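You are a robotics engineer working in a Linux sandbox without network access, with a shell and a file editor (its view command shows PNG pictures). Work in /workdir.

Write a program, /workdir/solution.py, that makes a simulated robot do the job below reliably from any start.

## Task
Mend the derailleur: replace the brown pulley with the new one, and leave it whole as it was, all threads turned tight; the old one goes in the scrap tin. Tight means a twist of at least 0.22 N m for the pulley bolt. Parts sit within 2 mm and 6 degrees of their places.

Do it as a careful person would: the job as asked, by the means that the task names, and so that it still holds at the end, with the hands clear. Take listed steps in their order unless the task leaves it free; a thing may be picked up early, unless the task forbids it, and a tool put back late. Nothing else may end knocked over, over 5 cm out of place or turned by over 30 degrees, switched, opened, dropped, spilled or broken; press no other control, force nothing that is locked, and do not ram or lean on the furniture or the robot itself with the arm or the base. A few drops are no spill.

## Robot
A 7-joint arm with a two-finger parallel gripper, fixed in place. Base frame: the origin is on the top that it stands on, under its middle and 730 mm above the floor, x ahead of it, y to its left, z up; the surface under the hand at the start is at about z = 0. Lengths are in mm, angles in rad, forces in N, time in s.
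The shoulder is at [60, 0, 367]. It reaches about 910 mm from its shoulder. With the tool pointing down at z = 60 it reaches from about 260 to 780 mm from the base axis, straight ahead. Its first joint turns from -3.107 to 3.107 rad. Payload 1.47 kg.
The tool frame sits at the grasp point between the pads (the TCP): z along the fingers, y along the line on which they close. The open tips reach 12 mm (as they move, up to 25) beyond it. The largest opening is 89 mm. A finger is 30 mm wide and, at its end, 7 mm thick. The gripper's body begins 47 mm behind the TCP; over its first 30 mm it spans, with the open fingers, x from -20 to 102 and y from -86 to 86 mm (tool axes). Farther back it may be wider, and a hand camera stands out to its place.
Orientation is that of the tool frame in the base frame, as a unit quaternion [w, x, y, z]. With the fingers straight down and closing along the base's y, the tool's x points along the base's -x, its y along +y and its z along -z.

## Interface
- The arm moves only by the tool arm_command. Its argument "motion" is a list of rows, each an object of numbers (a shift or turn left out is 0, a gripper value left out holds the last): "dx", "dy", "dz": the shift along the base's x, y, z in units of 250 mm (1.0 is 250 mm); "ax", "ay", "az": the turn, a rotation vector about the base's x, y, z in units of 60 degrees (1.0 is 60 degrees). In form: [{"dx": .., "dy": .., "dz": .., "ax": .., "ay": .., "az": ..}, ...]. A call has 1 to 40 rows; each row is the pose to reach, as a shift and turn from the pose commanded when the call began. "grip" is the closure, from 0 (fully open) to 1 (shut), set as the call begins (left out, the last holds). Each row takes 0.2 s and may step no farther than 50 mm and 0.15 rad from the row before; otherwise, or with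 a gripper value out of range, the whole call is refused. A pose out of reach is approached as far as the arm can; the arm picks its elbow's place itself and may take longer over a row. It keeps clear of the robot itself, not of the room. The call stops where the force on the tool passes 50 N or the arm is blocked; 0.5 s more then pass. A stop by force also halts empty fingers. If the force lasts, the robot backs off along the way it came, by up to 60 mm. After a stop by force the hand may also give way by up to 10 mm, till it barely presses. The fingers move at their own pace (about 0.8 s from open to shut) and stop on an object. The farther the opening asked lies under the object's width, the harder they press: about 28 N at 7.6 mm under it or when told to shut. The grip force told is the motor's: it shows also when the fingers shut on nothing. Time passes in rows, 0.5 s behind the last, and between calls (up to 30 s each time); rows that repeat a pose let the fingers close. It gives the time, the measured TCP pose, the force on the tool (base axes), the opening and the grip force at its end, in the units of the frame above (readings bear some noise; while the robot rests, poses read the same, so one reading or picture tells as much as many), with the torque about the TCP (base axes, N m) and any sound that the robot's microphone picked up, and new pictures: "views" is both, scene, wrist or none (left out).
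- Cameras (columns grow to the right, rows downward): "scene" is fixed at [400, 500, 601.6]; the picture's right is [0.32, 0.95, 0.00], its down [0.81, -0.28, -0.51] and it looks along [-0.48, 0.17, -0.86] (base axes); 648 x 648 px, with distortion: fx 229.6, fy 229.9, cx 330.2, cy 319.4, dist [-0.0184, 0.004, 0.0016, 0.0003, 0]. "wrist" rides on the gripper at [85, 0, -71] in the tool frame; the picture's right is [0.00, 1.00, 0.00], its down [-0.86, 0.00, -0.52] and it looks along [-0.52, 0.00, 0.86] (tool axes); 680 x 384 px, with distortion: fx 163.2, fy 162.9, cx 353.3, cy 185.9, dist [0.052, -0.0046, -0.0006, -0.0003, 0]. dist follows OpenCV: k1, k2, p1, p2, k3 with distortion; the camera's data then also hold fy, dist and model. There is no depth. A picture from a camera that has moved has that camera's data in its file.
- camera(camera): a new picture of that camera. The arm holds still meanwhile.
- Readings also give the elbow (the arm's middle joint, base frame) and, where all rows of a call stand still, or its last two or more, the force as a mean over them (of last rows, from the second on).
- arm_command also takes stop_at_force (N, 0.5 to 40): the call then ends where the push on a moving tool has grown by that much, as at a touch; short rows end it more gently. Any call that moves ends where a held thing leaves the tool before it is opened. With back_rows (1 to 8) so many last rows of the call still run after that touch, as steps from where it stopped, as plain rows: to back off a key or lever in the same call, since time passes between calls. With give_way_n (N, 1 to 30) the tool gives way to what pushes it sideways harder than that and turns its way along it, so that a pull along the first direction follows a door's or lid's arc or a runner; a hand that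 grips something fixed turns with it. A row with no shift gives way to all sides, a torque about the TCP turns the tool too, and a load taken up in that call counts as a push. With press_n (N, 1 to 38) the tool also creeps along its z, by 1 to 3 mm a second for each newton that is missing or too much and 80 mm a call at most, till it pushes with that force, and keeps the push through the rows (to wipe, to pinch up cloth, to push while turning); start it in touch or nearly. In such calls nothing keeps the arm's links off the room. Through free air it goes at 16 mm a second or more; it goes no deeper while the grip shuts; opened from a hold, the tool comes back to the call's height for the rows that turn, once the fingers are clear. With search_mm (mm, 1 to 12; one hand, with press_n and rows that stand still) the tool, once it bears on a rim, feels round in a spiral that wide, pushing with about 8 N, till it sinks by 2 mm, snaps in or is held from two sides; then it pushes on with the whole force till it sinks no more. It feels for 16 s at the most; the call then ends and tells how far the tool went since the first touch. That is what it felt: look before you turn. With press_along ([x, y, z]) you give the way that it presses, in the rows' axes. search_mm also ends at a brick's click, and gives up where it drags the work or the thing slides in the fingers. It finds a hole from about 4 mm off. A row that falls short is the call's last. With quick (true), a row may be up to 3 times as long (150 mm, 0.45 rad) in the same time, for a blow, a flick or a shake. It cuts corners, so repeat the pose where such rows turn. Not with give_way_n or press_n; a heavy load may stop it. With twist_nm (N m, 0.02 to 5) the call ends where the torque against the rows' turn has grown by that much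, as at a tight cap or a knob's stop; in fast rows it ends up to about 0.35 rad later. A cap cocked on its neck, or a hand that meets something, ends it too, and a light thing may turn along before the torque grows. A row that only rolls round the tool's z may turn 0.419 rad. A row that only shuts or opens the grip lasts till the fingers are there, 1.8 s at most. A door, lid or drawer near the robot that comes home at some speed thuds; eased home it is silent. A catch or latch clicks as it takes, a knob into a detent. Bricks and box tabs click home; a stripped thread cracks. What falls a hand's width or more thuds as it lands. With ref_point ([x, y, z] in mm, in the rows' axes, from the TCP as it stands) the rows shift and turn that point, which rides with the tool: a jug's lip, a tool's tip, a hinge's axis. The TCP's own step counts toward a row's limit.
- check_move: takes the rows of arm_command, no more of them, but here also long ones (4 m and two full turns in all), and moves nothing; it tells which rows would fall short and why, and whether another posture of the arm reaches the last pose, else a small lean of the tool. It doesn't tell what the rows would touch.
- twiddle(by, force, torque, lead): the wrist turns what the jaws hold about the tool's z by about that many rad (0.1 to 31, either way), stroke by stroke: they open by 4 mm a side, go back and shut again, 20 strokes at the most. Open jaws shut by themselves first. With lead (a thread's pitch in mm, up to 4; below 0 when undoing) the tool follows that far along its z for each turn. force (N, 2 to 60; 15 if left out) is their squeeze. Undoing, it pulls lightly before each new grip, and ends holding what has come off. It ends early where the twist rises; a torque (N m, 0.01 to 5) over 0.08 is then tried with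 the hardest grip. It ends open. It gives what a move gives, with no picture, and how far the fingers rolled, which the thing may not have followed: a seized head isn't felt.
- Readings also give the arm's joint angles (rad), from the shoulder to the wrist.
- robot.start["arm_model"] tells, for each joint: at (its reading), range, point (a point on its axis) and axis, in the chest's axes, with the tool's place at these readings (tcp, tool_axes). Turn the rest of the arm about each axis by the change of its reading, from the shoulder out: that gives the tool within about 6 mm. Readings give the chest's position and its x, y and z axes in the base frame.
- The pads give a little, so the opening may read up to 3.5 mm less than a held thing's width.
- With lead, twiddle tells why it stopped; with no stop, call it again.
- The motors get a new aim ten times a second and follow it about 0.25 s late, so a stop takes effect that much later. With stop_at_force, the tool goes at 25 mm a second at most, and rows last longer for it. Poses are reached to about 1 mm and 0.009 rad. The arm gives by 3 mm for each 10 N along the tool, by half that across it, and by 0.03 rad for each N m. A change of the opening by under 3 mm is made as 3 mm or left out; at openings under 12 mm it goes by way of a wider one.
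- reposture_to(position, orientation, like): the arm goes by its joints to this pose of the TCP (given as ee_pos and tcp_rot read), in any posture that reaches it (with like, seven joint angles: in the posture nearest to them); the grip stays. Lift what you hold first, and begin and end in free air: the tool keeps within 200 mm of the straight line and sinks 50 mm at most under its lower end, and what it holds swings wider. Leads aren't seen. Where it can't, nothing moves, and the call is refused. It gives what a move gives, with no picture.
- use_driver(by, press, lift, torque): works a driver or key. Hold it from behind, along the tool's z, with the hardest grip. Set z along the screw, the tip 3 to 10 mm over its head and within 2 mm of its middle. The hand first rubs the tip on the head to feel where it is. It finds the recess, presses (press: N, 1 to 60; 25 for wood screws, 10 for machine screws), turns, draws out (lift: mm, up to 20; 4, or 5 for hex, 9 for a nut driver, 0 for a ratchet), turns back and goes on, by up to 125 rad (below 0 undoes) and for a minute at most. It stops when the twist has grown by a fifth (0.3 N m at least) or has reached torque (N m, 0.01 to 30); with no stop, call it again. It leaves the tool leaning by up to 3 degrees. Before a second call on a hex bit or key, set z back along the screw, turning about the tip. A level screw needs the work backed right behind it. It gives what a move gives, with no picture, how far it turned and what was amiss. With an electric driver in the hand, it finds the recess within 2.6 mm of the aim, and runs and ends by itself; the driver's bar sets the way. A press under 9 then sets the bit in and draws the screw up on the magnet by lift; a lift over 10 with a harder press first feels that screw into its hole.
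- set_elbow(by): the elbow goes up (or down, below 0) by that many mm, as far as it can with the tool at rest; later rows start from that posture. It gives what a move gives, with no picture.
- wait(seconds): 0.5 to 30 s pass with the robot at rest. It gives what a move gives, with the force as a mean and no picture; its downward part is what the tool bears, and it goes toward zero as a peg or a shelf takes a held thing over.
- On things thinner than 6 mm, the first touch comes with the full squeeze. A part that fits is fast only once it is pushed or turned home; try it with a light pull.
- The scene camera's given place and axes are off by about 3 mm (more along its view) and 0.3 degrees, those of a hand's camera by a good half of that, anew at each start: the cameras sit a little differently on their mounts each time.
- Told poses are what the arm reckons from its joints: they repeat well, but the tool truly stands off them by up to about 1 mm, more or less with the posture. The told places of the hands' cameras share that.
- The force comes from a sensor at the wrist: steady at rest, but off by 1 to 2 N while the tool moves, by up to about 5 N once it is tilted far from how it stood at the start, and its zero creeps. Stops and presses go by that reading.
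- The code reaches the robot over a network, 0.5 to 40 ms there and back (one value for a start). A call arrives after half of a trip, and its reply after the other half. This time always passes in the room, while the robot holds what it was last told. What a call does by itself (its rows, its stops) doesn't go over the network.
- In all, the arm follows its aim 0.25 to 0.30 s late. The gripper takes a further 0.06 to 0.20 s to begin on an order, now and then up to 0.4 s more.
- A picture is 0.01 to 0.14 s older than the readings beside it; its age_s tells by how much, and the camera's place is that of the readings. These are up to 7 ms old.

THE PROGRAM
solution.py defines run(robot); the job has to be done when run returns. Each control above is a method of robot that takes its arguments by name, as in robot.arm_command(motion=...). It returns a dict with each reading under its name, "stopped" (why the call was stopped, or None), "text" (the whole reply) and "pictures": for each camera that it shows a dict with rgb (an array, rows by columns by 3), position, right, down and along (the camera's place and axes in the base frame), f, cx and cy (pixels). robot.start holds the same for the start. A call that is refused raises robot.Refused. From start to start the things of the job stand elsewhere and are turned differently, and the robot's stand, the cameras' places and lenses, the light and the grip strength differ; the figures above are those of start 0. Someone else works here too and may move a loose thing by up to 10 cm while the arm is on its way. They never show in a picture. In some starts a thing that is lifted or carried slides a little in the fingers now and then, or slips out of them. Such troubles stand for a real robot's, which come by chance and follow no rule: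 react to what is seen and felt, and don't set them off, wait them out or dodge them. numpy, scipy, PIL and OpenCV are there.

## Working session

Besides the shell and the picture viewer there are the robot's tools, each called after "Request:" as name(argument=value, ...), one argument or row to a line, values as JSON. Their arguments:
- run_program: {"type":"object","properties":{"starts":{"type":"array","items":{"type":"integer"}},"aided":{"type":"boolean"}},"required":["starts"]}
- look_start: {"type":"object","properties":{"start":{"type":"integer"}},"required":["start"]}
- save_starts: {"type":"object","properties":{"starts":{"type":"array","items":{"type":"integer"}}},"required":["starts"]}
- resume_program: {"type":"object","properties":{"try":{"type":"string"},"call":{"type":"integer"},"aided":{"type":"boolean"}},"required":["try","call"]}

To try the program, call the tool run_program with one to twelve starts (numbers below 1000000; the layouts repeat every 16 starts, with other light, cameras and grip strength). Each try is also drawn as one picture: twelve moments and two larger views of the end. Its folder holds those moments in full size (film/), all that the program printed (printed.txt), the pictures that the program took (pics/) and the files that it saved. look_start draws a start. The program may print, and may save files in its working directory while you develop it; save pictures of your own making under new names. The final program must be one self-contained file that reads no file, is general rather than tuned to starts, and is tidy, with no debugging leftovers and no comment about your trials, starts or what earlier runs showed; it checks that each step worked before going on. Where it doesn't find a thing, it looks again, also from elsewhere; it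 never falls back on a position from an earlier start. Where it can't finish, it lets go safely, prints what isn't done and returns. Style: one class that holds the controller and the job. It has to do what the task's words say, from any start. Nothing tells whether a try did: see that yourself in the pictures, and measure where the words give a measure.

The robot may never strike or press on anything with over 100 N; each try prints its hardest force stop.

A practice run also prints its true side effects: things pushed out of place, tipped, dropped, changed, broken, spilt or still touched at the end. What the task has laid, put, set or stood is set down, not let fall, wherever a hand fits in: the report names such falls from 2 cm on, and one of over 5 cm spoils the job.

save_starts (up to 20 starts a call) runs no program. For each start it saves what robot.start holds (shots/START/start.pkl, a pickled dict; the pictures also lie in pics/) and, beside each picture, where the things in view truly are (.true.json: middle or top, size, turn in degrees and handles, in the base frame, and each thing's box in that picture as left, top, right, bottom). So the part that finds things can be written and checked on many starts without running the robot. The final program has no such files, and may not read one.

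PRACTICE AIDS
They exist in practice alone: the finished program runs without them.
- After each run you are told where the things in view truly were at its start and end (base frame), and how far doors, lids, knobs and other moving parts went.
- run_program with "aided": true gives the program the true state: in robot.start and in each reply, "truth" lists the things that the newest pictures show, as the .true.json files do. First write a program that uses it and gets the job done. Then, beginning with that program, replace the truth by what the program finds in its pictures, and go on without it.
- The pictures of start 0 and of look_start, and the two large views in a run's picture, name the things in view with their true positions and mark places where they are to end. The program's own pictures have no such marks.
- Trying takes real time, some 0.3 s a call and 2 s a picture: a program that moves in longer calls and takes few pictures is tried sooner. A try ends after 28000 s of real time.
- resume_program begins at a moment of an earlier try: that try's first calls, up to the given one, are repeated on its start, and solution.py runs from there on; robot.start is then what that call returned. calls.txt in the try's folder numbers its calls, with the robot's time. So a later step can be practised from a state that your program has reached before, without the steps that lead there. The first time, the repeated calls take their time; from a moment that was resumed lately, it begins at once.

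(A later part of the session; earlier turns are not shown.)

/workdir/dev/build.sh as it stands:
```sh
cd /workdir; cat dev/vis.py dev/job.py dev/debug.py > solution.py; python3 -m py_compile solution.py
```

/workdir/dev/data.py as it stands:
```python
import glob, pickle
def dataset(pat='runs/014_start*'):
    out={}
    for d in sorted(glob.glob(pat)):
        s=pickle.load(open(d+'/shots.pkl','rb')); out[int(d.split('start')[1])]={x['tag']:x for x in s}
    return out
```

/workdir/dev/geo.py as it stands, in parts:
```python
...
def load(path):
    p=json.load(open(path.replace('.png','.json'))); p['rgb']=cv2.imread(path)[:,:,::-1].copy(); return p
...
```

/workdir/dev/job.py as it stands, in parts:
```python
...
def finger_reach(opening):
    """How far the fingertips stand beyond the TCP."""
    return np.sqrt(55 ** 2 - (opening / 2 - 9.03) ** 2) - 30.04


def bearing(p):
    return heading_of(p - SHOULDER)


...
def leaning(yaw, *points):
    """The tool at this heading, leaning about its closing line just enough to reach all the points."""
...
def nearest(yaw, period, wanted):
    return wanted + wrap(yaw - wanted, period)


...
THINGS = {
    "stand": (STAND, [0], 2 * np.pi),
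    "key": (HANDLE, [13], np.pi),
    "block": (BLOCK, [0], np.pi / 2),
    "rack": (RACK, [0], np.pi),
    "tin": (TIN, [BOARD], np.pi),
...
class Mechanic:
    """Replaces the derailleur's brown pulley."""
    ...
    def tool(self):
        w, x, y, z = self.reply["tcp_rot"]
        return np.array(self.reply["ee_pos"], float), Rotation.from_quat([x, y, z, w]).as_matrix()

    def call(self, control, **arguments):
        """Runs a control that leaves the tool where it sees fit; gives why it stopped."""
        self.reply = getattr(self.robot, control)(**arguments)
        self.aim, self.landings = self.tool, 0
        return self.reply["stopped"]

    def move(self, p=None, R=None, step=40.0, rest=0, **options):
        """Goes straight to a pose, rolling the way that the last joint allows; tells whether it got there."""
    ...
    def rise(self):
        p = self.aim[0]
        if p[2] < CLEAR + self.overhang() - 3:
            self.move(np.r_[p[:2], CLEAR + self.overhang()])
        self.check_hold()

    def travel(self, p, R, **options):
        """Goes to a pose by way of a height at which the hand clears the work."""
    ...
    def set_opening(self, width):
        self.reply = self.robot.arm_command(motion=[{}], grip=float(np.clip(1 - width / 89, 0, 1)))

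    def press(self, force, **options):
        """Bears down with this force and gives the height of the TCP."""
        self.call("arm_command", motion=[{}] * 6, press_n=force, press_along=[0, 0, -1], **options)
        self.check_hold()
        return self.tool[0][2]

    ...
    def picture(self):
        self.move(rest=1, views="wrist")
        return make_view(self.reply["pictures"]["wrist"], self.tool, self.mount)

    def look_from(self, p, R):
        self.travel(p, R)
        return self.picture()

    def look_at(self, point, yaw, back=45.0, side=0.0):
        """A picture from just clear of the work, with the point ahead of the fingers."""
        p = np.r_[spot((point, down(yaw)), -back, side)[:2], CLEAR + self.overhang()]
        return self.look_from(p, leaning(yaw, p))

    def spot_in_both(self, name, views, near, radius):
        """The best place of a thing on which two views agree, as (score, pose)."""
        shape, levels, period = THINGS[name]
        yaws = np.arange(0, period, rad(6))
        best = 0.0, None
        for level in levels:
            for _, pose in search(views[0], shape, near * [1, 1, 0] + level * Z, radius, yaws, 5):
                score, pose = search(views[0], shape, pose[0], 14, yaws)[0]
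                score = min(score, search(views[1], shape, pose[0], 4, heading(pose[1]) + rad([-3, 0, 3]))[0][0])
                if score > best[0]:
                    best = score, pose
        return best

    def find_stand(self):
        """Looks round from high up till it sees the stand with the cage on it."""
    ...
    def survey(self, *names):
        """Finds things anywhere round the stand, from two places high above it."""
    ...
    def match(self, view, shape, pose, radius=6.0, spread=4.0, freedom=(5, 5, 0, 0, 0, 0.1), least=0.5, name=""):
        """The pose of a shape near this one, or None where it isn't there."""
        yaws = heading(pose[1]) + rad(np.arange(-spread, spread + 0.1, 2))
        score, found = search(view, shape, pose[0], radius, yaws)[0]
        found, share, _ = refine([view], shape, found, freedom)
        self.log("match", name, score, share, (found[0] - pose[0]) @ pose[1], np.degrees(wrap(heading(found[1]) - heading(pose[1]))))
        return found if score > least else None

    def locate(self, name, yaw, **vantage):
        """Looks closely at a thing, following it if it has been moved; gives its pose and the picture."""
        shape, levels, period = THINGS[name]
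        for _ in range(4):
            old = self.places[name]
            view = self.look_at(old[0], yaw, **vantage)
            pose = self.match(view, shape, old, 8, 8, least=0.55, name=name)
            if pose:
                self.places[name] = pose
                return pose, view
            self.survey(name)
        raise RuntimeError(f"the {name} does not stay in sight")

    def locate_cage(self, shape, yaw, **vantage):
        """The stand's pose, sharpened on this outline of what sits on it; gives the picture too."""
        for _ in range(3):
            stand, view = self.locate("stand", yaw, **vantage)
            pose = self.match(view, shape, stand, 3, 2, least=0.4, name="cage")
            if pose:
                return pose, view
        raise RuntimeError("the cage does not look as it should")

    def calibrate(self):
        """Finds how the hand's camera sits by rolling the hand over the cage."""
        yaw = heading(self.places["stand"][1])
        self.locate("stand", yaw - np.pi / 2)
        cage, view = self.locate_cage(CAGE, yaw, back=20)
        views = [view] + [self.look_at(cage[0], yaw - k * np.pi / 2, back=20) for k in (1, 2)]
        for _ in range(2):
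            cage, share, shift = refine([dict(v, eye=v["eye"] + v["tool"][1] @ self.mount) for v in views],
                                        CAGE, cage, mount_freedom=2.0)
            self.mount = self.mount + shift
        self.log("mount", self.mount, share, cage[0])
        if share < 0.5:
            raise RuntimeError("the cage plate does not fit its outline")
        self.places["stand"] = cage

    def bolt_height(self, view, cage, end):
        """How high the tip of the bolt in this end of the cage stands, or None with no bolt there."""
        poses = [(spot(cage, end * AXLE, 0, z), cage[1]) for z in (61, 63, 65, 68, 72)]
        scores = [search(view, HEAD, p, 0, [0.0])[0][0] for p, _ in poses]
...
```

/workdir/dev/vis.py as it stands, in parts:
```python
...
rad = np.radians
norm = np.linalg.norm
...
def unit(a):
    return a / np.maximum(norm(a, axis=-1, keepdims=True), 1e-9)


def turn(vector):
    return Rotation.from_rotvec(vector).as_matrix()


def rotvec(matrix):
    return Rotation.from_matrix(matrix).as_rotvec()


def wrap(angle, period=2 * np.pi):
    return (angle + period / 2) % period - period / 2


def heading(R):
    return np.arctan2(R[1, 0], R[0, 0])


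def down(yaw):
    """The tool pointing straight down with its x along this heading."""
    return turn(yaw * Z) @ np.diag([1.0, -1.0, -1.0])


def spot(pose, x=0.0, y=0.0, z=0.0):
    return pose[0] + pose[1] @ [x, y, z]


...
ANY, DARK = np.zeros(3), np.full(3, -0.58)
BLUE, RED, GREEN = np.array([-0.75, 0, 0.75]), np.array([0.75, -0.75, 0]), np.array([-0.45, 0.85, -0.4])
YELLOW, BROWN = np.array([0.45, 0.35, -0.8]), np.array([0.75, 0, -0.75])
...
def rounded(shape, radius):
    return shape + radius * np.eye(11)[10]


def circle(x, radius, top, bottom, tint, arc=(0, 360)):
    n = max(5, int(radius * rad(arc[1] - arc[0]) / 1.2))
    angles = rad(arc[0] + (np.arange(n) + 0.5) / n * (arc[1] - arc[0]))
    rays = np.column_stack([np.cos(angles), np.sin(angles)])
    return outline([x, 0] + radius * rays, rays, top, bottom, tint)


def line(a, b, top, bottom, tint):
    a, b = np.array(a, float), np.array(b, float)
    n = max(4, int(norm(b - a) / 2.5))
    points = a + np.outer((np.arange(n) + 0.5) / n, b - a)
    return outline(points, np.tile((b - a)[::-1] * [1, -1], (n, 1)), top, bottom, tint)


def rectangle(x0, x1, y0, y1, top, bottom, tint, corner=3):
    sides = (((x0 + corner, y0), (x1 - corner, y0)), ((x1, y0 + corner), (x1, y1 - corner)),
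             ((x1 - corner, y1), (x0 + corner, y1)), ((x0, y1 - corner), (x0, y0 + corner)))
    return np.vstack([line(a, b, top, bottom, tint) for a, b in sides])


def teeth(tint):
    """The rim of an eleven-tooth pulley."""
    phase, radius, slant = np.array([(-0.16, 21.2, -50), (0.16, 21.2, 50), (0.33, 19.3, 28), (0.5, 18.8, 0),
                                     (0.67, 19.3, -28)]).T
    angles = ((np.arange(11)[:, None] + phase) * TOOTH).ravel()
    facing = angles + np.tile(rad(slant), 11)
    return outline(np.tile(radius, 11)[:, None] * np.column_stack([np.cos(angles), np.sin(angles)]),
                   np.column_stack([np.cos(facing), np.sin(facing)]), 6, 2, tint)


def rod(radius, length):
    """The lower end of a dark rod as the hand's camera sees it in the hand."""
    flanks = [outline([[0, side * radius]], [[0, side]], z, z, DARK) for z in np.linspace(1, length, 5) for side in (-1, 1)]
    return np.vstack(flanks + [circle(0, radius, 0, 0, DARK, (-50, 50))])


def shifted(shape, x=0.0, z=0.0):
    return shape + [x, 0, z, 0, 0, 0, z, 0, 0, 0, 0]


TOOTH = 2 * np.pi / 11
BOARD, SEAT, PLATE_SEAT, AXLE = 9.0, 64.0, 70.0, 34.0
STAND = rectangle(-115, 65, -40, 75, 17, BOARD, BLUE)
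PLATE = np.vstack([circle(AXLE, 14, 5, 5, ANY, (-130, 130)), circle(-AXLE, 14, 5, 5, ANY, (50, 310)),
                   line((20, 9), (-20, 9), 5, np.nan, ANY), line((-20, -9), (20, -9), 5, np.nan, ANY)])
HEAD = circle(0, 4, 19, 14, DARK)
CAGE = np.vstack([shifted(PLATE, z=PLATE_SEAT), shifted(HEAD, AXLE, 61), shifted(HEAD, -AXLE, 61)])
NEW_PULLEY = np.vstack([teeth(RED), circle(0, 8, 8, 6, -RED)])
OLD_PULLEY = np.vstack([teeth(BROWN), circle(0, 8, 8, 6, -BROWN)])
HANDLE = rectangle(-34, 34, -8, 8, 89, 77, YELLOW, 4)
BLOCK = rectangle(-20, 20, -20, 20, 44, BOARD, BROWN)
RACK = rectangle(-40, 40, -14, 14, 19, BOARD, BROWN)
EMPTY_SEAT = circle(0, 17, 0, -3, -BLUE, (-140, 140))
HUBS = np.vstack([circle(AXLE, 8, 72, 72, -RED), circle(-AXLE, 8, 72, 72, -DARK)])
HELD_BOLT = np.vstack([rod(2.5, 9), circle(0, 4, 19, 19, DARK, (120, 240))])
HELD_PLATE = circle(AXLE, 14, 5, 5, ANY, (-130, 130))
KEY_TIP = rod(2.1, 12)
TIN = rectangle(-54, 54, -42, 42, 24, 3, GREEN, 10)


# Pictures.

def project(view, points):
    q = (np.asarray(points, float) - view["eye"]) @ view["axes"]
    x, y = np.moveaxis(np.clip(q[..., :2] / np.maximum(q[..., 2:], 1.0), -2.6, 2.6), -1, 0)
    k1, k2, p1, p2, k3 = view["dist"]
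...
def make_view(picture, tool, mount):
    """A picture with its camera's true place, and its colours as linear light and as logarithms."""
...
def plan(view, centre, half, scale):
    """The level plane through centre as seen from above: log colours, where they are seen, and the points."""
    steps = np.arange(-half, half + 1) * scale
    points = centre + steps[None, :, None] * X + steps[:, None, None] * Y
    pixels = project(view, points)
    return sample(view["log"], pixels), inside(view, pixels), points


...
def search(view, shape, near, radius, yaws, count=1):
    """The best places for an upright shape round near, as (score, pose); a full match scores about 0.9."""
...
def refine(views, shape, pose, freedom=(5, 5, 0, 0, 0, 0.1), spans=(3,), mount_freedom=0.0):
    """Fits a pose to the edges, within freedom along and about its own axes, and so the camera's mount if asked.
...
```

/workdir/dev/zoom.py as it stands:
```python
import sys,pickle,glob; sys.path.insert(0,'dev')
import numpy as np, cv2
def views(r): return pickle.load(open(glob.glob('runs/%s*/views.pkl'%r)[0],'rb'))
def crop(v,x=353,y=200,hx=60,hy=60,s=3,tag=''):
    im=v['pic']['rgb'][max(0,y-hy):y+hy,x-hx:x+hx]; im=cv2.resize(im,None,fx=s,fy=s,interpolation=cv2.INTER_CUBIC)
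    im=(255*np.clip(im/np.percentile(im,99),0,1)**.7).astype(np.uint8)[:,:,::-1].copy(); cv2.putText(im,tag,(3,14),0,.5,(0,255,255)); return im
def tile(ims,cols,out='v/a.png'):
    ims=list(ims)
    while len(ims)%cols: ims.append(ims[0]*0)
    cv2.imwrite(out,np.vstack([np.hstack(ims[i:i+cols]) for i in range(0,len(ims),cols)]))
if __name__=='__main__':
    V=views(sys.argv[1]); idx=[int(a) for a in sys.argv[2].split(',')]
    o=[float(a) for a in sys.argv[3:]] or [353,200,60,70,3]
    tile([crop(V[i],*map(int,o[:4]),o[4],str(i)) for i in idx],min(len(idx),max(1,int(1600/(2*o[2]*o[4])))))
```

```bash
cd /workdir; python3 - <<'E'
s=open('dev/vis.py').read()
a=s.index('TOOTH = 2'); b=s.index('# Pictures.')
s=s[:a]+'''TOOTH = 2 * np.pi / 11
BOARD, SEAT, PLATE_SEAT, AXLE, BOLT_TIGHT, BOLT_LOOSE = 9.0, 64.0, 70.0, 34.0, 61.0, 64.4
STAND = rectangle(-115, 65, -40, 75, 19, 15, BLUE)
PLATE = np.vstack([circle(AXLE, 14, 5, 5, ANY, (-130, 130)), circle(-AXLE, 14, 5, 5, ANY, (50, 310)),
                   line((20, 9), (-20, 9), 5, np.nan, ANY), line((-20, -9), (20, -9), 5, np.nan, ANY)])
HEAD = circle(0, 4, 19, 14, DARK)
SEATED_PLATE = shifted(PLATE, z=PLATE_SEAT)
CAGE = np.vstack([SEATED_PLATE, shifted(HEAD, AXLE, BOLT_TIGHT), shifted(HEAD, -AXLE, BOLT_TIGHT)])
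EMPTY_SEAT = circle(AXLE, 17, SEAT, SEAT - 1, -BLUE, (-140, 140))
HUBS = np.vstack([circle(AXLE, 8, 71.8, 71, -RED), circle(-AXLE, 8, 71.8, 71.8, -DARK)])
NEW_PULLEY = np.vstack([teeth(RED), circle(0, 8, 7.8, 6, -RED)])
OLD_PULLEY = np.vstack([teeth(BROWN), circle(0, 8, 7.8, 6, -BROWN)])
HANDLE = rounded(rectangle(-30, 30, -4, 4, 86, 76, YELLOW, 1), 4)
BLOCK = rectangle(-20, 20, -20, 20, 43.5, 12, BROWN)
RACK = rectangle(-39.6, 39.6, -13.6, 13.6, 19, 12, BROWN)
TIN = rectangle(-54.5, 54.5, -42.5, 42.5, 24.5, 4.5, GREEN, 10)
HELD_BOLT = np.vstack([rod(2.5, 9), circle(0, 4, 19, 19, DARK, (120, 240))])
HELD_PLATE = circle(AXLE, 14, 5, 5, ANY, (-130, 130))
HELD_HANDLE = rounded(np.vstack([line(a, b, 86, 76, YELLOW) for a, b in (
    ((30, -4), (30, 0)), ((30, 0), (30, 4)), ((-30, 4), (-30, 0)), ((-30, 0), (-30, -4)),
    ((16, -4), (29, -4)), ((29, 4), (16, 4)))]), 4)
KEY_TIP = rod(2.1, 9)


'''+s[b:]
s=s.replace("np.column_stack([np.cos(facing), np.sin(facing)]), 6, 2, tint)","np.column_stack([np.cos(facing), np.sin(facing)]), 5.6, 4.5, tint)")
s+='''

def free_place(view, wanted, axis, clearance):
    """The nearest place to wanted where the bare board lies clear on both sides of a stroke of +-axis, or None."""
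    log, seen, points = plan(view, wanted, 70, 2.0)
    log = cv2.GaussianBlur(log, (0, 0), 1.5)
    hue = log - log.mean(2, keepdims=True)
    grey = seen & (norm(hue, axis=2) < 0.25)
    if not grey.any():
        return None
    bare = (seen & (norm(hue - np.median(hue[grey], 0), axis=2) < 0.08)
            & (np.abs(log[..., 1] - np.median(log[grey, 1])) < 0.5))
    room = 2.0 * cv2.distanceTransform(np.pad(bare[1:-1, 1:-1], 1).astype(np.uint8), cv2.DIST_L2, 5)
    fits = np.all([np.roll(room, np.rint(t * axis[1::-1] / 2).astype(int), (0, 1)) > clearance
                   for t in (-1, -0.5, 0, 0.5, 1)], 0)
    return min(points[fits], key=lambda p: norm(p - wanted)) if fits.any() else None
'''
open('dev/vis.py','w').write(s)

s=open('dev/job.py').read()
a=s.index('    def locate(self, name'); 
s=s[:a]+'''    def locate(self, name, yaw, **vantage):
        """Looks closely at a thing, following it if it has been moved; gives its pose and the picture."""
        for _ in range(4):
            view = self.look_at(self.places[name][0], yaw, **vantage)
            pose = self.match(view, THINGS[name][0], self.places[name], 8, 8, least=0.55, name=name)
            if pose:
                self.places[name] = pose
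                return pose, view
            self.survey(name)
        raise RuntimeError(f"the {name} does not stay in sight")

    def locate_cage(self, shape, yaw, **vantage):
        """The stand's pose, sharpened on this outline of what sits on it; gives the picture too."""
        for _ in range(3):
            stand, view = self.locate("stand", yaw, **vantage)
            pose = self.match(view, shape, stand, 3, 2, least=0.4, name="cage")
            if pose:
                return pose, view
        raise RuntimeError("the cage does not look as it should")

    def cage_yaw(self, quarters=0):
        """The heading from the black pulley to the brown one, turned by so many quarter turns."""
        return heading(self.places["stand"][1]) + quarters * np.pi / 2

    def calibrate(self):
        """Finds how the hand's camera sits by rolling the hand over the cage."""
        cage, view = self.locate_cage(CAGE, self.cage_yaw(), back=20)
        views = [view] + [self.look_at(cage[0], self.cage_yaw(k), back=20) for k in (-2, -1)]
        for _ in range(2):
            cage, share, shift = refine([dict(v, eye=v["eye"] + v["tool"][1] @ self.mount) for v in views],
                                        CAGE, cage, spans=(5, 3), mount_freedom=2.0)
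            self.mount = self.mount + shift
        self.log("mount", self.mount, share, cage[0])
        if share < 0.5:
            raise RuntimeError("the cage plate does not fit its outline")
        self.places["stand"] = cage

    def bolt_height(self, view, cage, end):
        """How high the tip of the bolt in this end of the cage stands, or None with no bolt there."""
        poses = [(spot(cage, end * AXLE, 0, z), cage[1]) for z in np.arange(59, 76)]
        scores = [search(view, HEAD, p, 0, [0.0])[0][0] - 0.002 * p[2] for p, _ in poses]
        pose, share, _ = refine([view], HEAD, poses[np.argmax(scores)], (0.1, 0.1, 3, 0, 0, 0))
        self.log("bolt height", end, max(scores), share, pose[0][2])
        return pose[0][2] if max(scores) > 0.4 else None

    def feel(self, point):
        """The height of the surface at a point, under the shut fingertips."""
        self.rise()
        self.set_opening(0)
        self.travel(point + (finger_reach(0) + 7) * Z, down(self.cage_yaw(-1)), stop_at_force=8)
        height = self.press(4) - finger_reach(0)
        self.log("feel", point, height, self.reply["force"])
        self.move(self.aim[0] + 15 * Z)
        return height

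    # Holding. self.held is (name, pose in the tool's frame, opening).

    def held_pose(self, tool):
        p, R = self.held[1]
        return tool[0] + tool[1] @ p, tool[1] @ R

    def note_hold(self, name, pose, tool, width):
        self.held = name, ((pose[0] - tool[0]) @ tool[1], tool[1].T @ pose[1]), width
        self.log("   hold", name, self.held[1][0], np.degrees(rotvec(self.held[1][1] @ down(0))))

    def check_hold(self):
        if self.held and abs(self.reply["width"] - self.held[2]) > 2.5:
            name, self.held = self.held[0], None
            raise InterruptedError(f"the {name} slipped out of the fingers")

    def inspect(self, view, shape, spread=0.0):
        """Corrects where the held part sits in the fingers; it may have slid down."""
        p, R = self.held_pose(view["tool"])
        yaws = heading(R) + rad(np.arange(-spread, spread + 0.1, 2))
        slides = np.arange(0, 9, 2)
        found = [search(view, shape, p - slide * Z, 1.2, yaws)[0] for slide in slides]
        k = np.argmax([score for score, _ in found] - 0.015 * slides)
        pose, share, _ = refine([view], shape, found[k][1], (1.5, 1.5, 1.5 * (k > 0), 0, 0, rad(spread)))
        self.log("inspect", [score for score, _ in found], share, (pose[0] - p) @ view["tool"][1])
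        if found[k][0] > 0.5:
            self.note_hold(self.held[0], pose, view["tool"], self.held[2])

    def grasp(self, name, pose, p, R, width):
        """Goes down round a thing from just above it and shuts the fingers; tells whether they hold it."""
        if not self.move(p, R, step=12, stop_at_force=8):
            self.log("grasp stopped", self.reply["stopped"], self.tool[0] - p)
            return False
        before = self.tool
        self.set_opening(0)
        self.log("grasp", name, before[0] - p, self.tool[0] - p, self.reply["width"], self.reply["force"], self.reply["finger_force"])
        if abs(self.reply["width"] - width) > 2:
            self.set_opening(width + 14)
            return False
        self.note_hold(name, pose, self.tool, self.reply["width"])
        return True

    def release(self, gap=12.0):
        self.move(self.aim[0] + 1.1 * Z)
        self.set_opening(self.held[2] + gap)
        self.held = None

    def tool_for(self, point, R):
        """Where the TCP must be, turned as R, for the held thing's base to be at this point."""
        return point - R @ self.held[1][0]

    def insert(self, home, R, depth, force=5.0):
        """Lowers the held thing's base to home, feeling for the hole if it meets a rim up to depth above."""
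        p, slack = self.tool_for(home, R), min(depth / 2, 4.0)
        self.move(p + (depth + 3) * Z, R, step=12, stop_at_force=8)
        self.check_hold()
        self.log("land", self.held[0], self.tool[0] - p, np.degrees(rotvec(self.tool[1] @ R.T)))
        if depth > 3:
            self.move(p + 1.0 * Z, R, step=5, stop_at_force=4)
            self.check_hold()
        gap = self.press(force) - p[2]
        self.log("pressed", self.tool[0] - p, self.reply["force"])
        for _ in range(3 if depth > 3 else 1):
            if depth and gap > slack:
                gap = self.press(force + 2, search_mm=3) - p[2]
                self.log("searched", self.tool[0] - p, self.reply["force"], self.reply["stopped"], self.reply["text"].split("\\n")[-1])
        return gap < slack

    # The key.

    def take_key(self):
        yaw = nearest(heading(self.places["key"][1]), np.pi, self.cage_yaw())
        key, first = self.locate("key", yaw - np.pi / 2, back=20)
        block = self.match(first, BLOCK, (key[0] * [1, 1, 0], self.places["stand"][1]), 10, 44, name="block")
        if not block:
            return False
        self.places["block"] = block
        self.set_opening(40)
        second = self.look_from(key[0] + 125 * Z, down(yaw))
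        if not self.match(second, HANDLE, key, 3, 2, name="key again"):
            return False
        key = refine([first, second], HANDLE, key, (5, 5, 0.5, 0, 0, 0.1))[0]
        handle = spot(key, z=81)
        up = unit(handle - spot(block, z=28.5))
        across = unit(np.cross(up, down(nearest(heading(key[1]), np.pi, yaw))[:, 0]))
        R = np.column_stack([np.cross(across, up), across, up])
        self.log("key lean", up, handle)
        self.move(handle + 40 * up, R @ down(0))
        if not self.grasp("key", (handle - 81 * up, R), handle + 3 * up, R @ down(0), 16):
            return False
        self.move(handle + 42 * up, step=10)
        self.rise()
        return True

    def inspect_key(self, view, with_tip=True):
        """Measures the key in the fingers; gives how far its handle has shifted since it was last seen."""
        tip, R = self.held_pose(view["tool"])
        found = [search(view, HELD_HANDLE, tip - slide * Z, 4, [heading(R)])[0] for slide in np.arange(-6, 21, 2)]
        score, (base, _) = max(found, key=lambda item: item[0])
        middle = refine([view], shifted(HELD_HANDLE, z=-81), (base + 81 * Z, R), (4, 1, 6, 0, 0, 0))[0]
        shift = norm(middle[0] - spot((tip, R), z=81))
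        tip_score, (seen, _) = search(view, KEY_TIP, spot(middle, z=-81), 6, [heading(R)])[0]
        if with_tip and tip_score > 0.6:
            middle = middle[0], turn(np.cross(R[:, 2], unit(middle[0] - seen))) @ R
            middle = refine([view], shifted(np.vstack([HELD_HANDLE, KEY_TIP]), z=-81), middle, (4, 1, 6, 0.02, 0.1, 0))[0]
        self.log("inspect key", score, tip_score, shift)
        if score > 0.5:
            self.note_hold("key", (spot(middle, z=-81), middle[1]), view["tool"], self.held[2])
        return shift

    def return_key(self):
        if not self.held:
            self.insist(self.take_key)
        block, view = self.locate("block", self.cage_yaw(), back=45, side=45)
        self.inspect_key(view)
        R = turn(self.cage_yaw() * Z) @ self.held[1][1].T
        view = self.look_from(self.tool_for(spot(block, z=44 + 16), R), R)
        block = self.match(view, np.vstack([BLOCK] + [circle(0, 3, 44, 44, DARK)] * 3), block, 3, 2, name="block again")
        if not block or self.inspect_key(view) > 2:
            return False
        if not self.insert(spot(block, z=13), R, 31):
            self.move(self.aim[0] + 30 * Z, step=10)
            return False
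        self.places["key"] = self.held_pose(self.tool)
        self.release(24)
        self.rise()
        return True

    def view_bolt(self, end):
        """With the key in the hand: measures the key, and gives the cage's pose and the bolt's height."""
        cage, view = self.locate_cage(SEATED_PLATE, self.cage_yaw(-1), back=20, side=-150)
        self.inspect_key(view)
        return cage, self.bolt_height(view, cage, end)

    def key_is_true(self):
        tip, R = self.held[1]
        return tip[2] < 92 and abs(tip[0]) < 2.5 and abs(R[0, 2]) < rad(3)

    def set_key_on(self, cage, end, height):
        """Puts the key's tip just over a bolt; tells whether nothing has shifted meanwhile."""
        R = down(self.cage_yaw(-1))
        view = self.look_from(self.tool_for(spot(cage, end * AXLE, 0, height + 19 + 14), R), R)
        cage = self.match(view, SEATED_PLATE, cage, 4, 2, least=0.4, name="cage again")
        if not cage or self.inspect_key(view, with_tip=False) > 2:
            return False
        p = self.tool_for(spot(cage, end * AXLE, 0, height + 19 + 5), R)
        arrived = self.move(p, R, stop_at_force=8)
        self.log("key on", spot(cage, end * AXLE), self.tool[0] - p)
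        return arrived

    def drive(self, way):
        """Works the key till the driver stops or the key shifts in the fingers; gives why it stopped."""
        for _ in range(6):
            stopped = self.call("use_driver", by=way * 9, press=10, lift=5, torque=0.3 if way > 0 else 2.0) or ""
            self.turned += abs(self.reply.get("turned") or 0)
            self.log("drive", self.reply["t"], self.reply.get("turned"), stopped, self.tool[0], np.degrees(rotvec(self.tool[1] @ down(heading(self.tool[1])).T)))
            self.check_hold()
            if stopped and (way > 0 or "twist" not in stopped):
                return stopped
            if self.inspect_key(self.picture(), with_tip=False) > 2 or not self.key_is_true():
                return "the key has shifted"
            R = down(heading(self.aim[1]))
            if norm(rotvec(R @ self.aim[1].T)) > rad(1.5):
                self.move(self.tool_for(self.held_pose(self.aim)[0], R), R)
        return ""

    def leave_bolt(self):
        self.move(self.aim[0] - 14 * self.aim[1][:, 2], step=7)
        self.rise()
        self.call("set_elbow", by=200)

    def work_bolt(self, end, way):
        """Undoes a bolt (way -1) or tightens it (way 1) with the key."""
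        if not self.held:
            self.insist(self.take_key)
        done, self.turned = False, 0.0
        for _ in range(9):
            cage, height = self.view_bolt(end)
            if height is None:
                raise RuntimeError("a bolt is not in its hole")
            if way > 0 and done and height < BOLT_TIGHT + 1.5:
                return True
            if way < 0 and (done or self.turned > 45) and height > BOLT_LOOSE - 1.5:
                return True
            if not self.key_is_true():
                self.insist(self.return_key)
                self.insist(self.take_key)
            elif self.set_key_on(cage, end, height):
                stopped = self.drive(way)
                done = "no further" in stopped if way < 0 else "twist" in stopped and self.prove_twist() > 0.33
                self.leave_bolt()
        raise RuntimeError("the key does not turn the bolt to its end")

    def prove_twist(self):
        """Rolls the seated key on till the wrist feels a tight bolt, then eases off; gives the twist reached."""
        self.press(6)
        zero, (p, R) = self.reply["moment"][2], self.aim
        for k in range(1, 30):
            self.move(p, turn(-rad(1.2) * k * Z) @ R, rest=1)
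            twist = self.reply["moment"][2] - zero
            if twist > 0.36:
                break
        self.log("twist", k, zero, twist, self.reply["moment"])
        self.move(p, turn(-rad(1.2 * k - 4) * Z) @ R)
        self.log("eased", self.reply["moment"])
        return twist

    # The bolts.

    def rack_hole(self, rack, end):
        """Where the rack's hole for the bolt of this end of the cage lies along the rack."""
        return 20.0 * end * np.sign(rack[1][:, 0] @ self.places["stand"][1][:, 0])

    def bolt_hand(self, end):
        rack = self.places["rack"]
        points = spot(self.places["stand"], end * AXLE), spot(rack, self.rack_hole(rack, end))
        return leaning(self.cage_yaw(-1), *(p + z * Z for p in points for z in (40, 150)))

    def pick_bolt(self, base, R):
        p = base + (13.0 + max(0, 15 * abs(R[2, 0]) - 1.2)) * Z - finger_reach(8) * R[:, 2]
        self.set_opening(18)
        self.travel(p + 11 * Z, R)
        if not self.grasp("bolt", (base, turn(heading(R) * Z)), p, R, 8):
            return False
        free = self.move(p + 18 * Z, step=6, stop_at_force=9)
        self.check_hold()
        if not free:
            self.release()
        return free

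    def bolt_to_rack(self, end):
        R = self.bolt_hand(end)
        rack, _ = self.locate("rack", heading(R))
        if not self.held:
            cage, view = self.locate_cage(SEATED_PLATE, heading(R), back=10)
            if self.bolt_height(view, cage, end) is None:
                raise RuntimeError("a bolt is lost")
            if not self.pick_bolt(spot(cage, end * AXLE, 0, BOLT_LOOSE), R):
                self.work_bolt(end, -1)
                self.insist(self.return_key)
                return False
        hole = self.rack_hole(rack, end)
        view = self.look_from(self.tool_for(spot(rack, hole, 0, 19 + 14), R), R)
        self.inspect(view, HELD_BOLT)
        rack = self.match(view, np.vstack([RACK] + [circle(hole, 3, 19, 19, DARK)] * 3), rack, 3, 2, name="rack again")
        if not rack or not self.insert(spot(rack, hole, 0, BOARD), R, 10):
            return False
        self.release()
        return True

    def bolt_to_cage(self, end):
        R = self.bolt_hand(end)
        cage, _ = self.locate_cage(SEATED_PLATE, heading(R), back=10)
        if not self.held:
            rack, view = self.locate("rack", heading(R))
            hole = self.rack_hole(rack, end)
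            bolt = self.match(view, HEAD, (spot(rack, hole, 0, BOARD), rack[1]), 2, 0, (1, 1, 0, 0, 0, 0), name="bolt")
            if not bolt:
                raise RuntimeError("a bolt is lost")
            if not self.pick_bolt(bolt[0], R):
                return False
        view = self.look_from(self.tool_for(spot(cage, end * AXLE, 0, 75 + 20), R), R)
        self.inspect(view, HELD_BOLT)
        cage = self.match(view, SEATED_PLATE, cage, 3, 2, least=0.4, name="cage again")
        if not cage or not self.insert(spot(cage, end * AXLE, 0, BOLT_LOOSE), R, 10.6):
            return False
        self.release()
        return True

    # The plate and the pulleys.

    def pick_plate(self):
        yaw = nearest(heading(self.places["plate"][1]), np.pi, self.cage_yaw())
        plate, first = self.locate("plate", yaw, back=35)
        plate = plate[0], turn(nearest(heading(plate[1]), np.pi, yaw) * Z)
        R = down(heading(plate[1]))
        p = spot(plate, z=6.2 + finger_reach(4))
        self.set_opening(20)
        view = self.look_from(p + 16 * Z, R)
        if not self.match(view, PLATE, plate, 3, 2, least=0.3, name="plate again") or not self.grasp("plate", plate, p, R, 4):
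            return False
        self.move(p + 12 * Z, step=6)
        return True

    def bare_board(self, axis, clearance):
        """A free place on the board beside the stand."""
        stand = self.places["stand"]
        for x, y in ((-60, -85), (115, -40), (-60, -140)):
            wanted = spot(stand, x, y, BOARD)
            place = free_place(self.look_at(wanted, self.cage_yaw(-1), back=70), wanted, axis, clearance)
            self.log("bare board", wanted, place)
            if place is not None:
                return place
        raise RuntimeError("there is no room on the board")

    def plate_aside(self):
        place = self.bare_board(AXLE * self.places["stand"][1][:, 0], 33)
        if not self.held:
            self.insist(self.pick_plate)
        R = down(self.cage_yaw())
        self.inspect(self.look_from(self.tool_for(place + 30 * Z, R), R), HELD_PLATE)
        self.insert(place, R, 0, 3)
        if self.held_pose(self.tool)[0][2] > BOARD + 6:
            return False
        p, R = self.held_pose(self.tool)
        self.places["plate"] = np.r_[p[:2], BOARD], R
        self.release(16)
        return True

    def plate_on(self):
        cage, _ = self.locate_cage(HUBS, self.cage_yaw(), back=35)
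        if not self.held:
            self.insist(self.pick_plate)
        R = cage[1] @ self.held[1][1].T
        view = self.look_from(self.tool_for(spot(cage, z=PLATE_SEAT + 25), R), R)
        self.inspect(view, HELD_PLATE)
        if not self.match(view, STAND, self.places["stand"], 3, 2, name="stand again"):
            return False
        self.insert(spot(cage, z=PLATE_SEAT), R, 2)
        self.places["plate"] = spot(cage, z=PLATE_SEAT), cage[1]
        self.release(16)
        return all(self.feel(spot(cage, end * AXLE, 0, 75)) < self.hub_top + 3.8 for end in (1, -1))

    def pick_pulley(self, name, yaw):
        pulley, first = self.locate(name, yaw)
        shape = THINGS[name][0]
        R = leaning(nearest(heading(pulley[1]) + np.pi / 2, TOOTH / 2, yaw), pulley[0] + 20 * Z, pulley[0] + 120 * Z)
        grip = -1.5 * Z - (finger_reach(46) - 5.5) * (R[:, 2] + Z) + finger_reach(46) * Z
        self.set_opening(62)
        view = self.look_from(pulley[0] + grip + 25 * Z, R)
        if not self.match(view, shape, pulley, 3, 2, name="pulley again"):
            return False
        self.log("pulley z", refine([first, view], shape, pulley, (5, 5, 3, 0, 0, 0.1))[0][0] - pulley[0])
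        pulley = refine([first, view], shape, pulley, (5, 5, 0.4, 0, 0, 0.1))[0]
        if not self.grasp(name, pulley, pulley[0] + grip, R, 45.3):
            return False
        self.move(pulley[0] + grip + 14 * Z, step=7)
        return True

    def scrap_old_pulley(self):
        yaw = nearest(heading(self.places["tin"][1]), np.pi, bearing(self.places["tin"][0]))
        tin, _ = self.locate("tin", yaw + np.pi / 2, back=45)
        if not self.held:
            self.insist(self.pick_pulley, "old pulley", self.cage_yaw())
        R = down(nearest(heading(tin[1]) + np.pi / 2, np.pi, bearing(tin[0])))
        view = self.look_from(self.tool_for(spot(tin, z=50), R), R)
        tin = self.match(view, TIN, tin, 10, 6, least=0.4, name="tin again")
        if not tin:
            return False
        self.insert(spot(tin, z=6), R, 0, 3)
        if self.held_pose(self.tool)[0][2] > BOARD + 14:
            return False
        self.places["old pulley"] = spot(tin, z=4), self.held_pose(self.tool)[1]
        self.release(10)
        return True

    def fit_new_pulley(self):
        yaw = self.cage_yaw()
        if norm(self.places["new pulley"][0] - spot(self.places["stand"], AXLE, 0, SEAT)) > 20:
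            self.seat = self.locate_cage(EMPTY_SEAT, yaw, back=15)[0]
        cage = self.seat
        if not self.held:
            self.insist(self.pick_pulley, "new pulley", yaw + np.clip(wrap(bearing(self.places["new pulley"][0]) - yaw), -0.4, 0.4))
        wanted = yaw + np.clip(wrap(heading(self.aim[1]) - yaw), -0.4, 0.4)
        R = min((cage[1] @ turn(k * TOOTH * Z) @ self.held[1][1].T for k in range(11)), key=lambda R: abs(wrap(heading(R) - wanted)))
        view = self.look_from(self.tool_for(spot(cage, AXLE, 0, SEAT + 22), R), R)
        self.inspect(view, NEW_PULLEY, 6)
        if not self.match(view, STAND, self.places["stand"], 3, 2, name="stand again"):
            return False
        self.insert(spot(cage, AXLE, 0, SEAT), R, 2)
        self.places["new pulley"] = spot(cage, AXLE, 0, SEAT), cage[1]
        self.release(14)
        self.hub_top = self.feel(spot(cage, -AXLE, 0, 72))
        return self.feel(spot(cage, AXLE, 0, 72)) < self.hub_top + 0.8

    # The job.

    def insist(self, step, *arguments):
        """Repeats a step till it has worked."""
        for _ in range(5):
            try:
                if step(*arguments):
                    return
                self.log("RETRY", step.__name__)
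            except InterruptedError as slip:
                self.log("SLIP", slip, self.tool[0])
                print(slip)
                self.picture()
                self.rise()
        raise RuntimeError(step.__name__.replace("_", " ") + " does not work")

    def work(self):
        self.find_stand()
        self.survey("key", "rack", "tin", "new pulley")
        self.calibrate()
        for end in (1, -1):
            self.insist(self.work_bolt, end, -1)
        self.insist(self.return_key)
        for end in (1, -1):
            self.insist(self.bolt_to_rack, end)
        stand = self.places["stand"]
        self.places["plate"] = spot(stand, z=PLATE_SEAT), stand[1]
        self.places["old pulley"] = spot(stand, AXLE, 0, SEAT), stand[1]
        self.insist(self.plate_aside)
        self.insist(self.scrap_old_pulley)
        self.insist(self.fit_new_pulley)
        self.insist(self.plate_on)
        for end in (1, -1):
            self.insist(self.bolt_to_cage, end)
        for end in (1, -1):
            self.insist(self.work_bolt, end, 1)
        self.insist(self.return_key)
        self.move(np.r_[self.aim[0][:2], 220])


def run(robot):
    mechanic = Mechanic(robot)
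    try:
        mechanic.work()
        print("Done.")
    except RuntimeError as error:
        print("Not done:", error)
'''
s=s.replace('''        yaws = np.arange(0, period, rad(6))
''','''        yaws = self.cage_yaw() + rad(np.arange(-60, 61, 6)) if name == "stand" else np.arange(0, period, rad(6))
''')
s=s.replace('''self.log("match", name, score, share, (found[0] - pose[0]) @ pose[1], np.degrees(wrap(heading(found[1]) - heading(pose[1]))))''','''self.log("match", name, score, share, found[0][:2], (found[0] - pose[0])[:2], np.degrees(wrap(heading(found[1]) - heading(pose[1]))))''')
open('dev/job.py','w').write(s)
E
sh dev/build.sh
cat > dev/t9.py <<'E'
import sys,pickle; sys.path.insert(0,'dev'); sys.path.insert(0,'.')
import os; os.chdir('/workdir')
src=open('dev/vis.py').read()+open('dev/job.py').read(); exec(src)
from zoom import *
np.set_printoptions(precision=2,suppress=True,linewidth=250)
W=views('015')
m=Mechanic.__new__(Mechanic); m.log=print
m.held=('key',(np.array([0,0,89.]),down(0)),16)
for i in (9,10,11,12):
    w=W[i]; v=make_view(w['pic'],w['tool'],w['mount']); m.inspect_key(v)
from data import *
D=dataset(); cal=pickle.load(open('dev/cal2.pkl','rb'))
for s in D:
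    x=D[s]['rack45']; v=make_view(x['pic'],(x['pos'],x['rot']),cal[s][1][:3]); ref=cal[s][0]
    p=free_place(v,spot(ref,-60,-85,9),34*ref[1][:,0],33); print(s,None if p is None else (p-ref[0])@ref[1],end=' ')
    x=D[s]['mid']; v=make_view(x['pic'],(x['pos'],x['rot']),cal[s][1][:3]); ref=cal[s][0]
    p=free_place(v,spot(ref,-60,-85,9),34*ref[1][:,0],33); print(None if p is None else (p-ref[0])@ref[1])
E
python3 dev/t9.py
```

```text
inspect key 0.9705774784088135 0.9878068566322327 0.8376686546924342
   hold key [-0.2   0.91 88.55] [-0.93  0.2  -0.  ]
inspect key 0.9646862745285034 0.9787509441375732 6.178435001493888
   hold key [-0.28 -0.11 93.7 ] [-0.31 -0.23 -0.  ]
inspect key 0.9669985175132751 0.9794456958770752 13.122034954100654
   hold key [  0.67   0.65 104.71] [-0.66  1.87 -0.01]
inspect key 0.9739635586738586 0.8986725807189941 9.871373456274242
   hold key [ -1.94  -0.59 117.78] [-0.56  1.74 -0.01]
16 [-61.41 -86.42   9.  ] [-60. -85.   9.]
17 [-69.9  -89.24   9.  ] [-60. -85.   9.]
18 [-60. -85.   9.] [-60. -85.   9.]
20 [-61.41 -86.41   9.  ] [-60. -85.   9.]
21 [-61.41 -86.42   9.  ] [-60. -85.   9.]
23 [-62.83 -87.82   9.  ] [-60. -85.   9.]
24 [-61.41 -86.41   9.  ] [-60. -85.   9.]
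25 [-60. -85.   9.] [-60. -85.   9.]
26 [-60.01 -87.83   9.  ] [-60. -85.   9.]
28 [-60.   -87.83   9.  ] [-60. -85.   9.]
29 [-61.42 -86.4    9.  ] [-60. -85.   9.]
31 [-61.41 -86.42   9.  ] [-60. -85.   9.]
```

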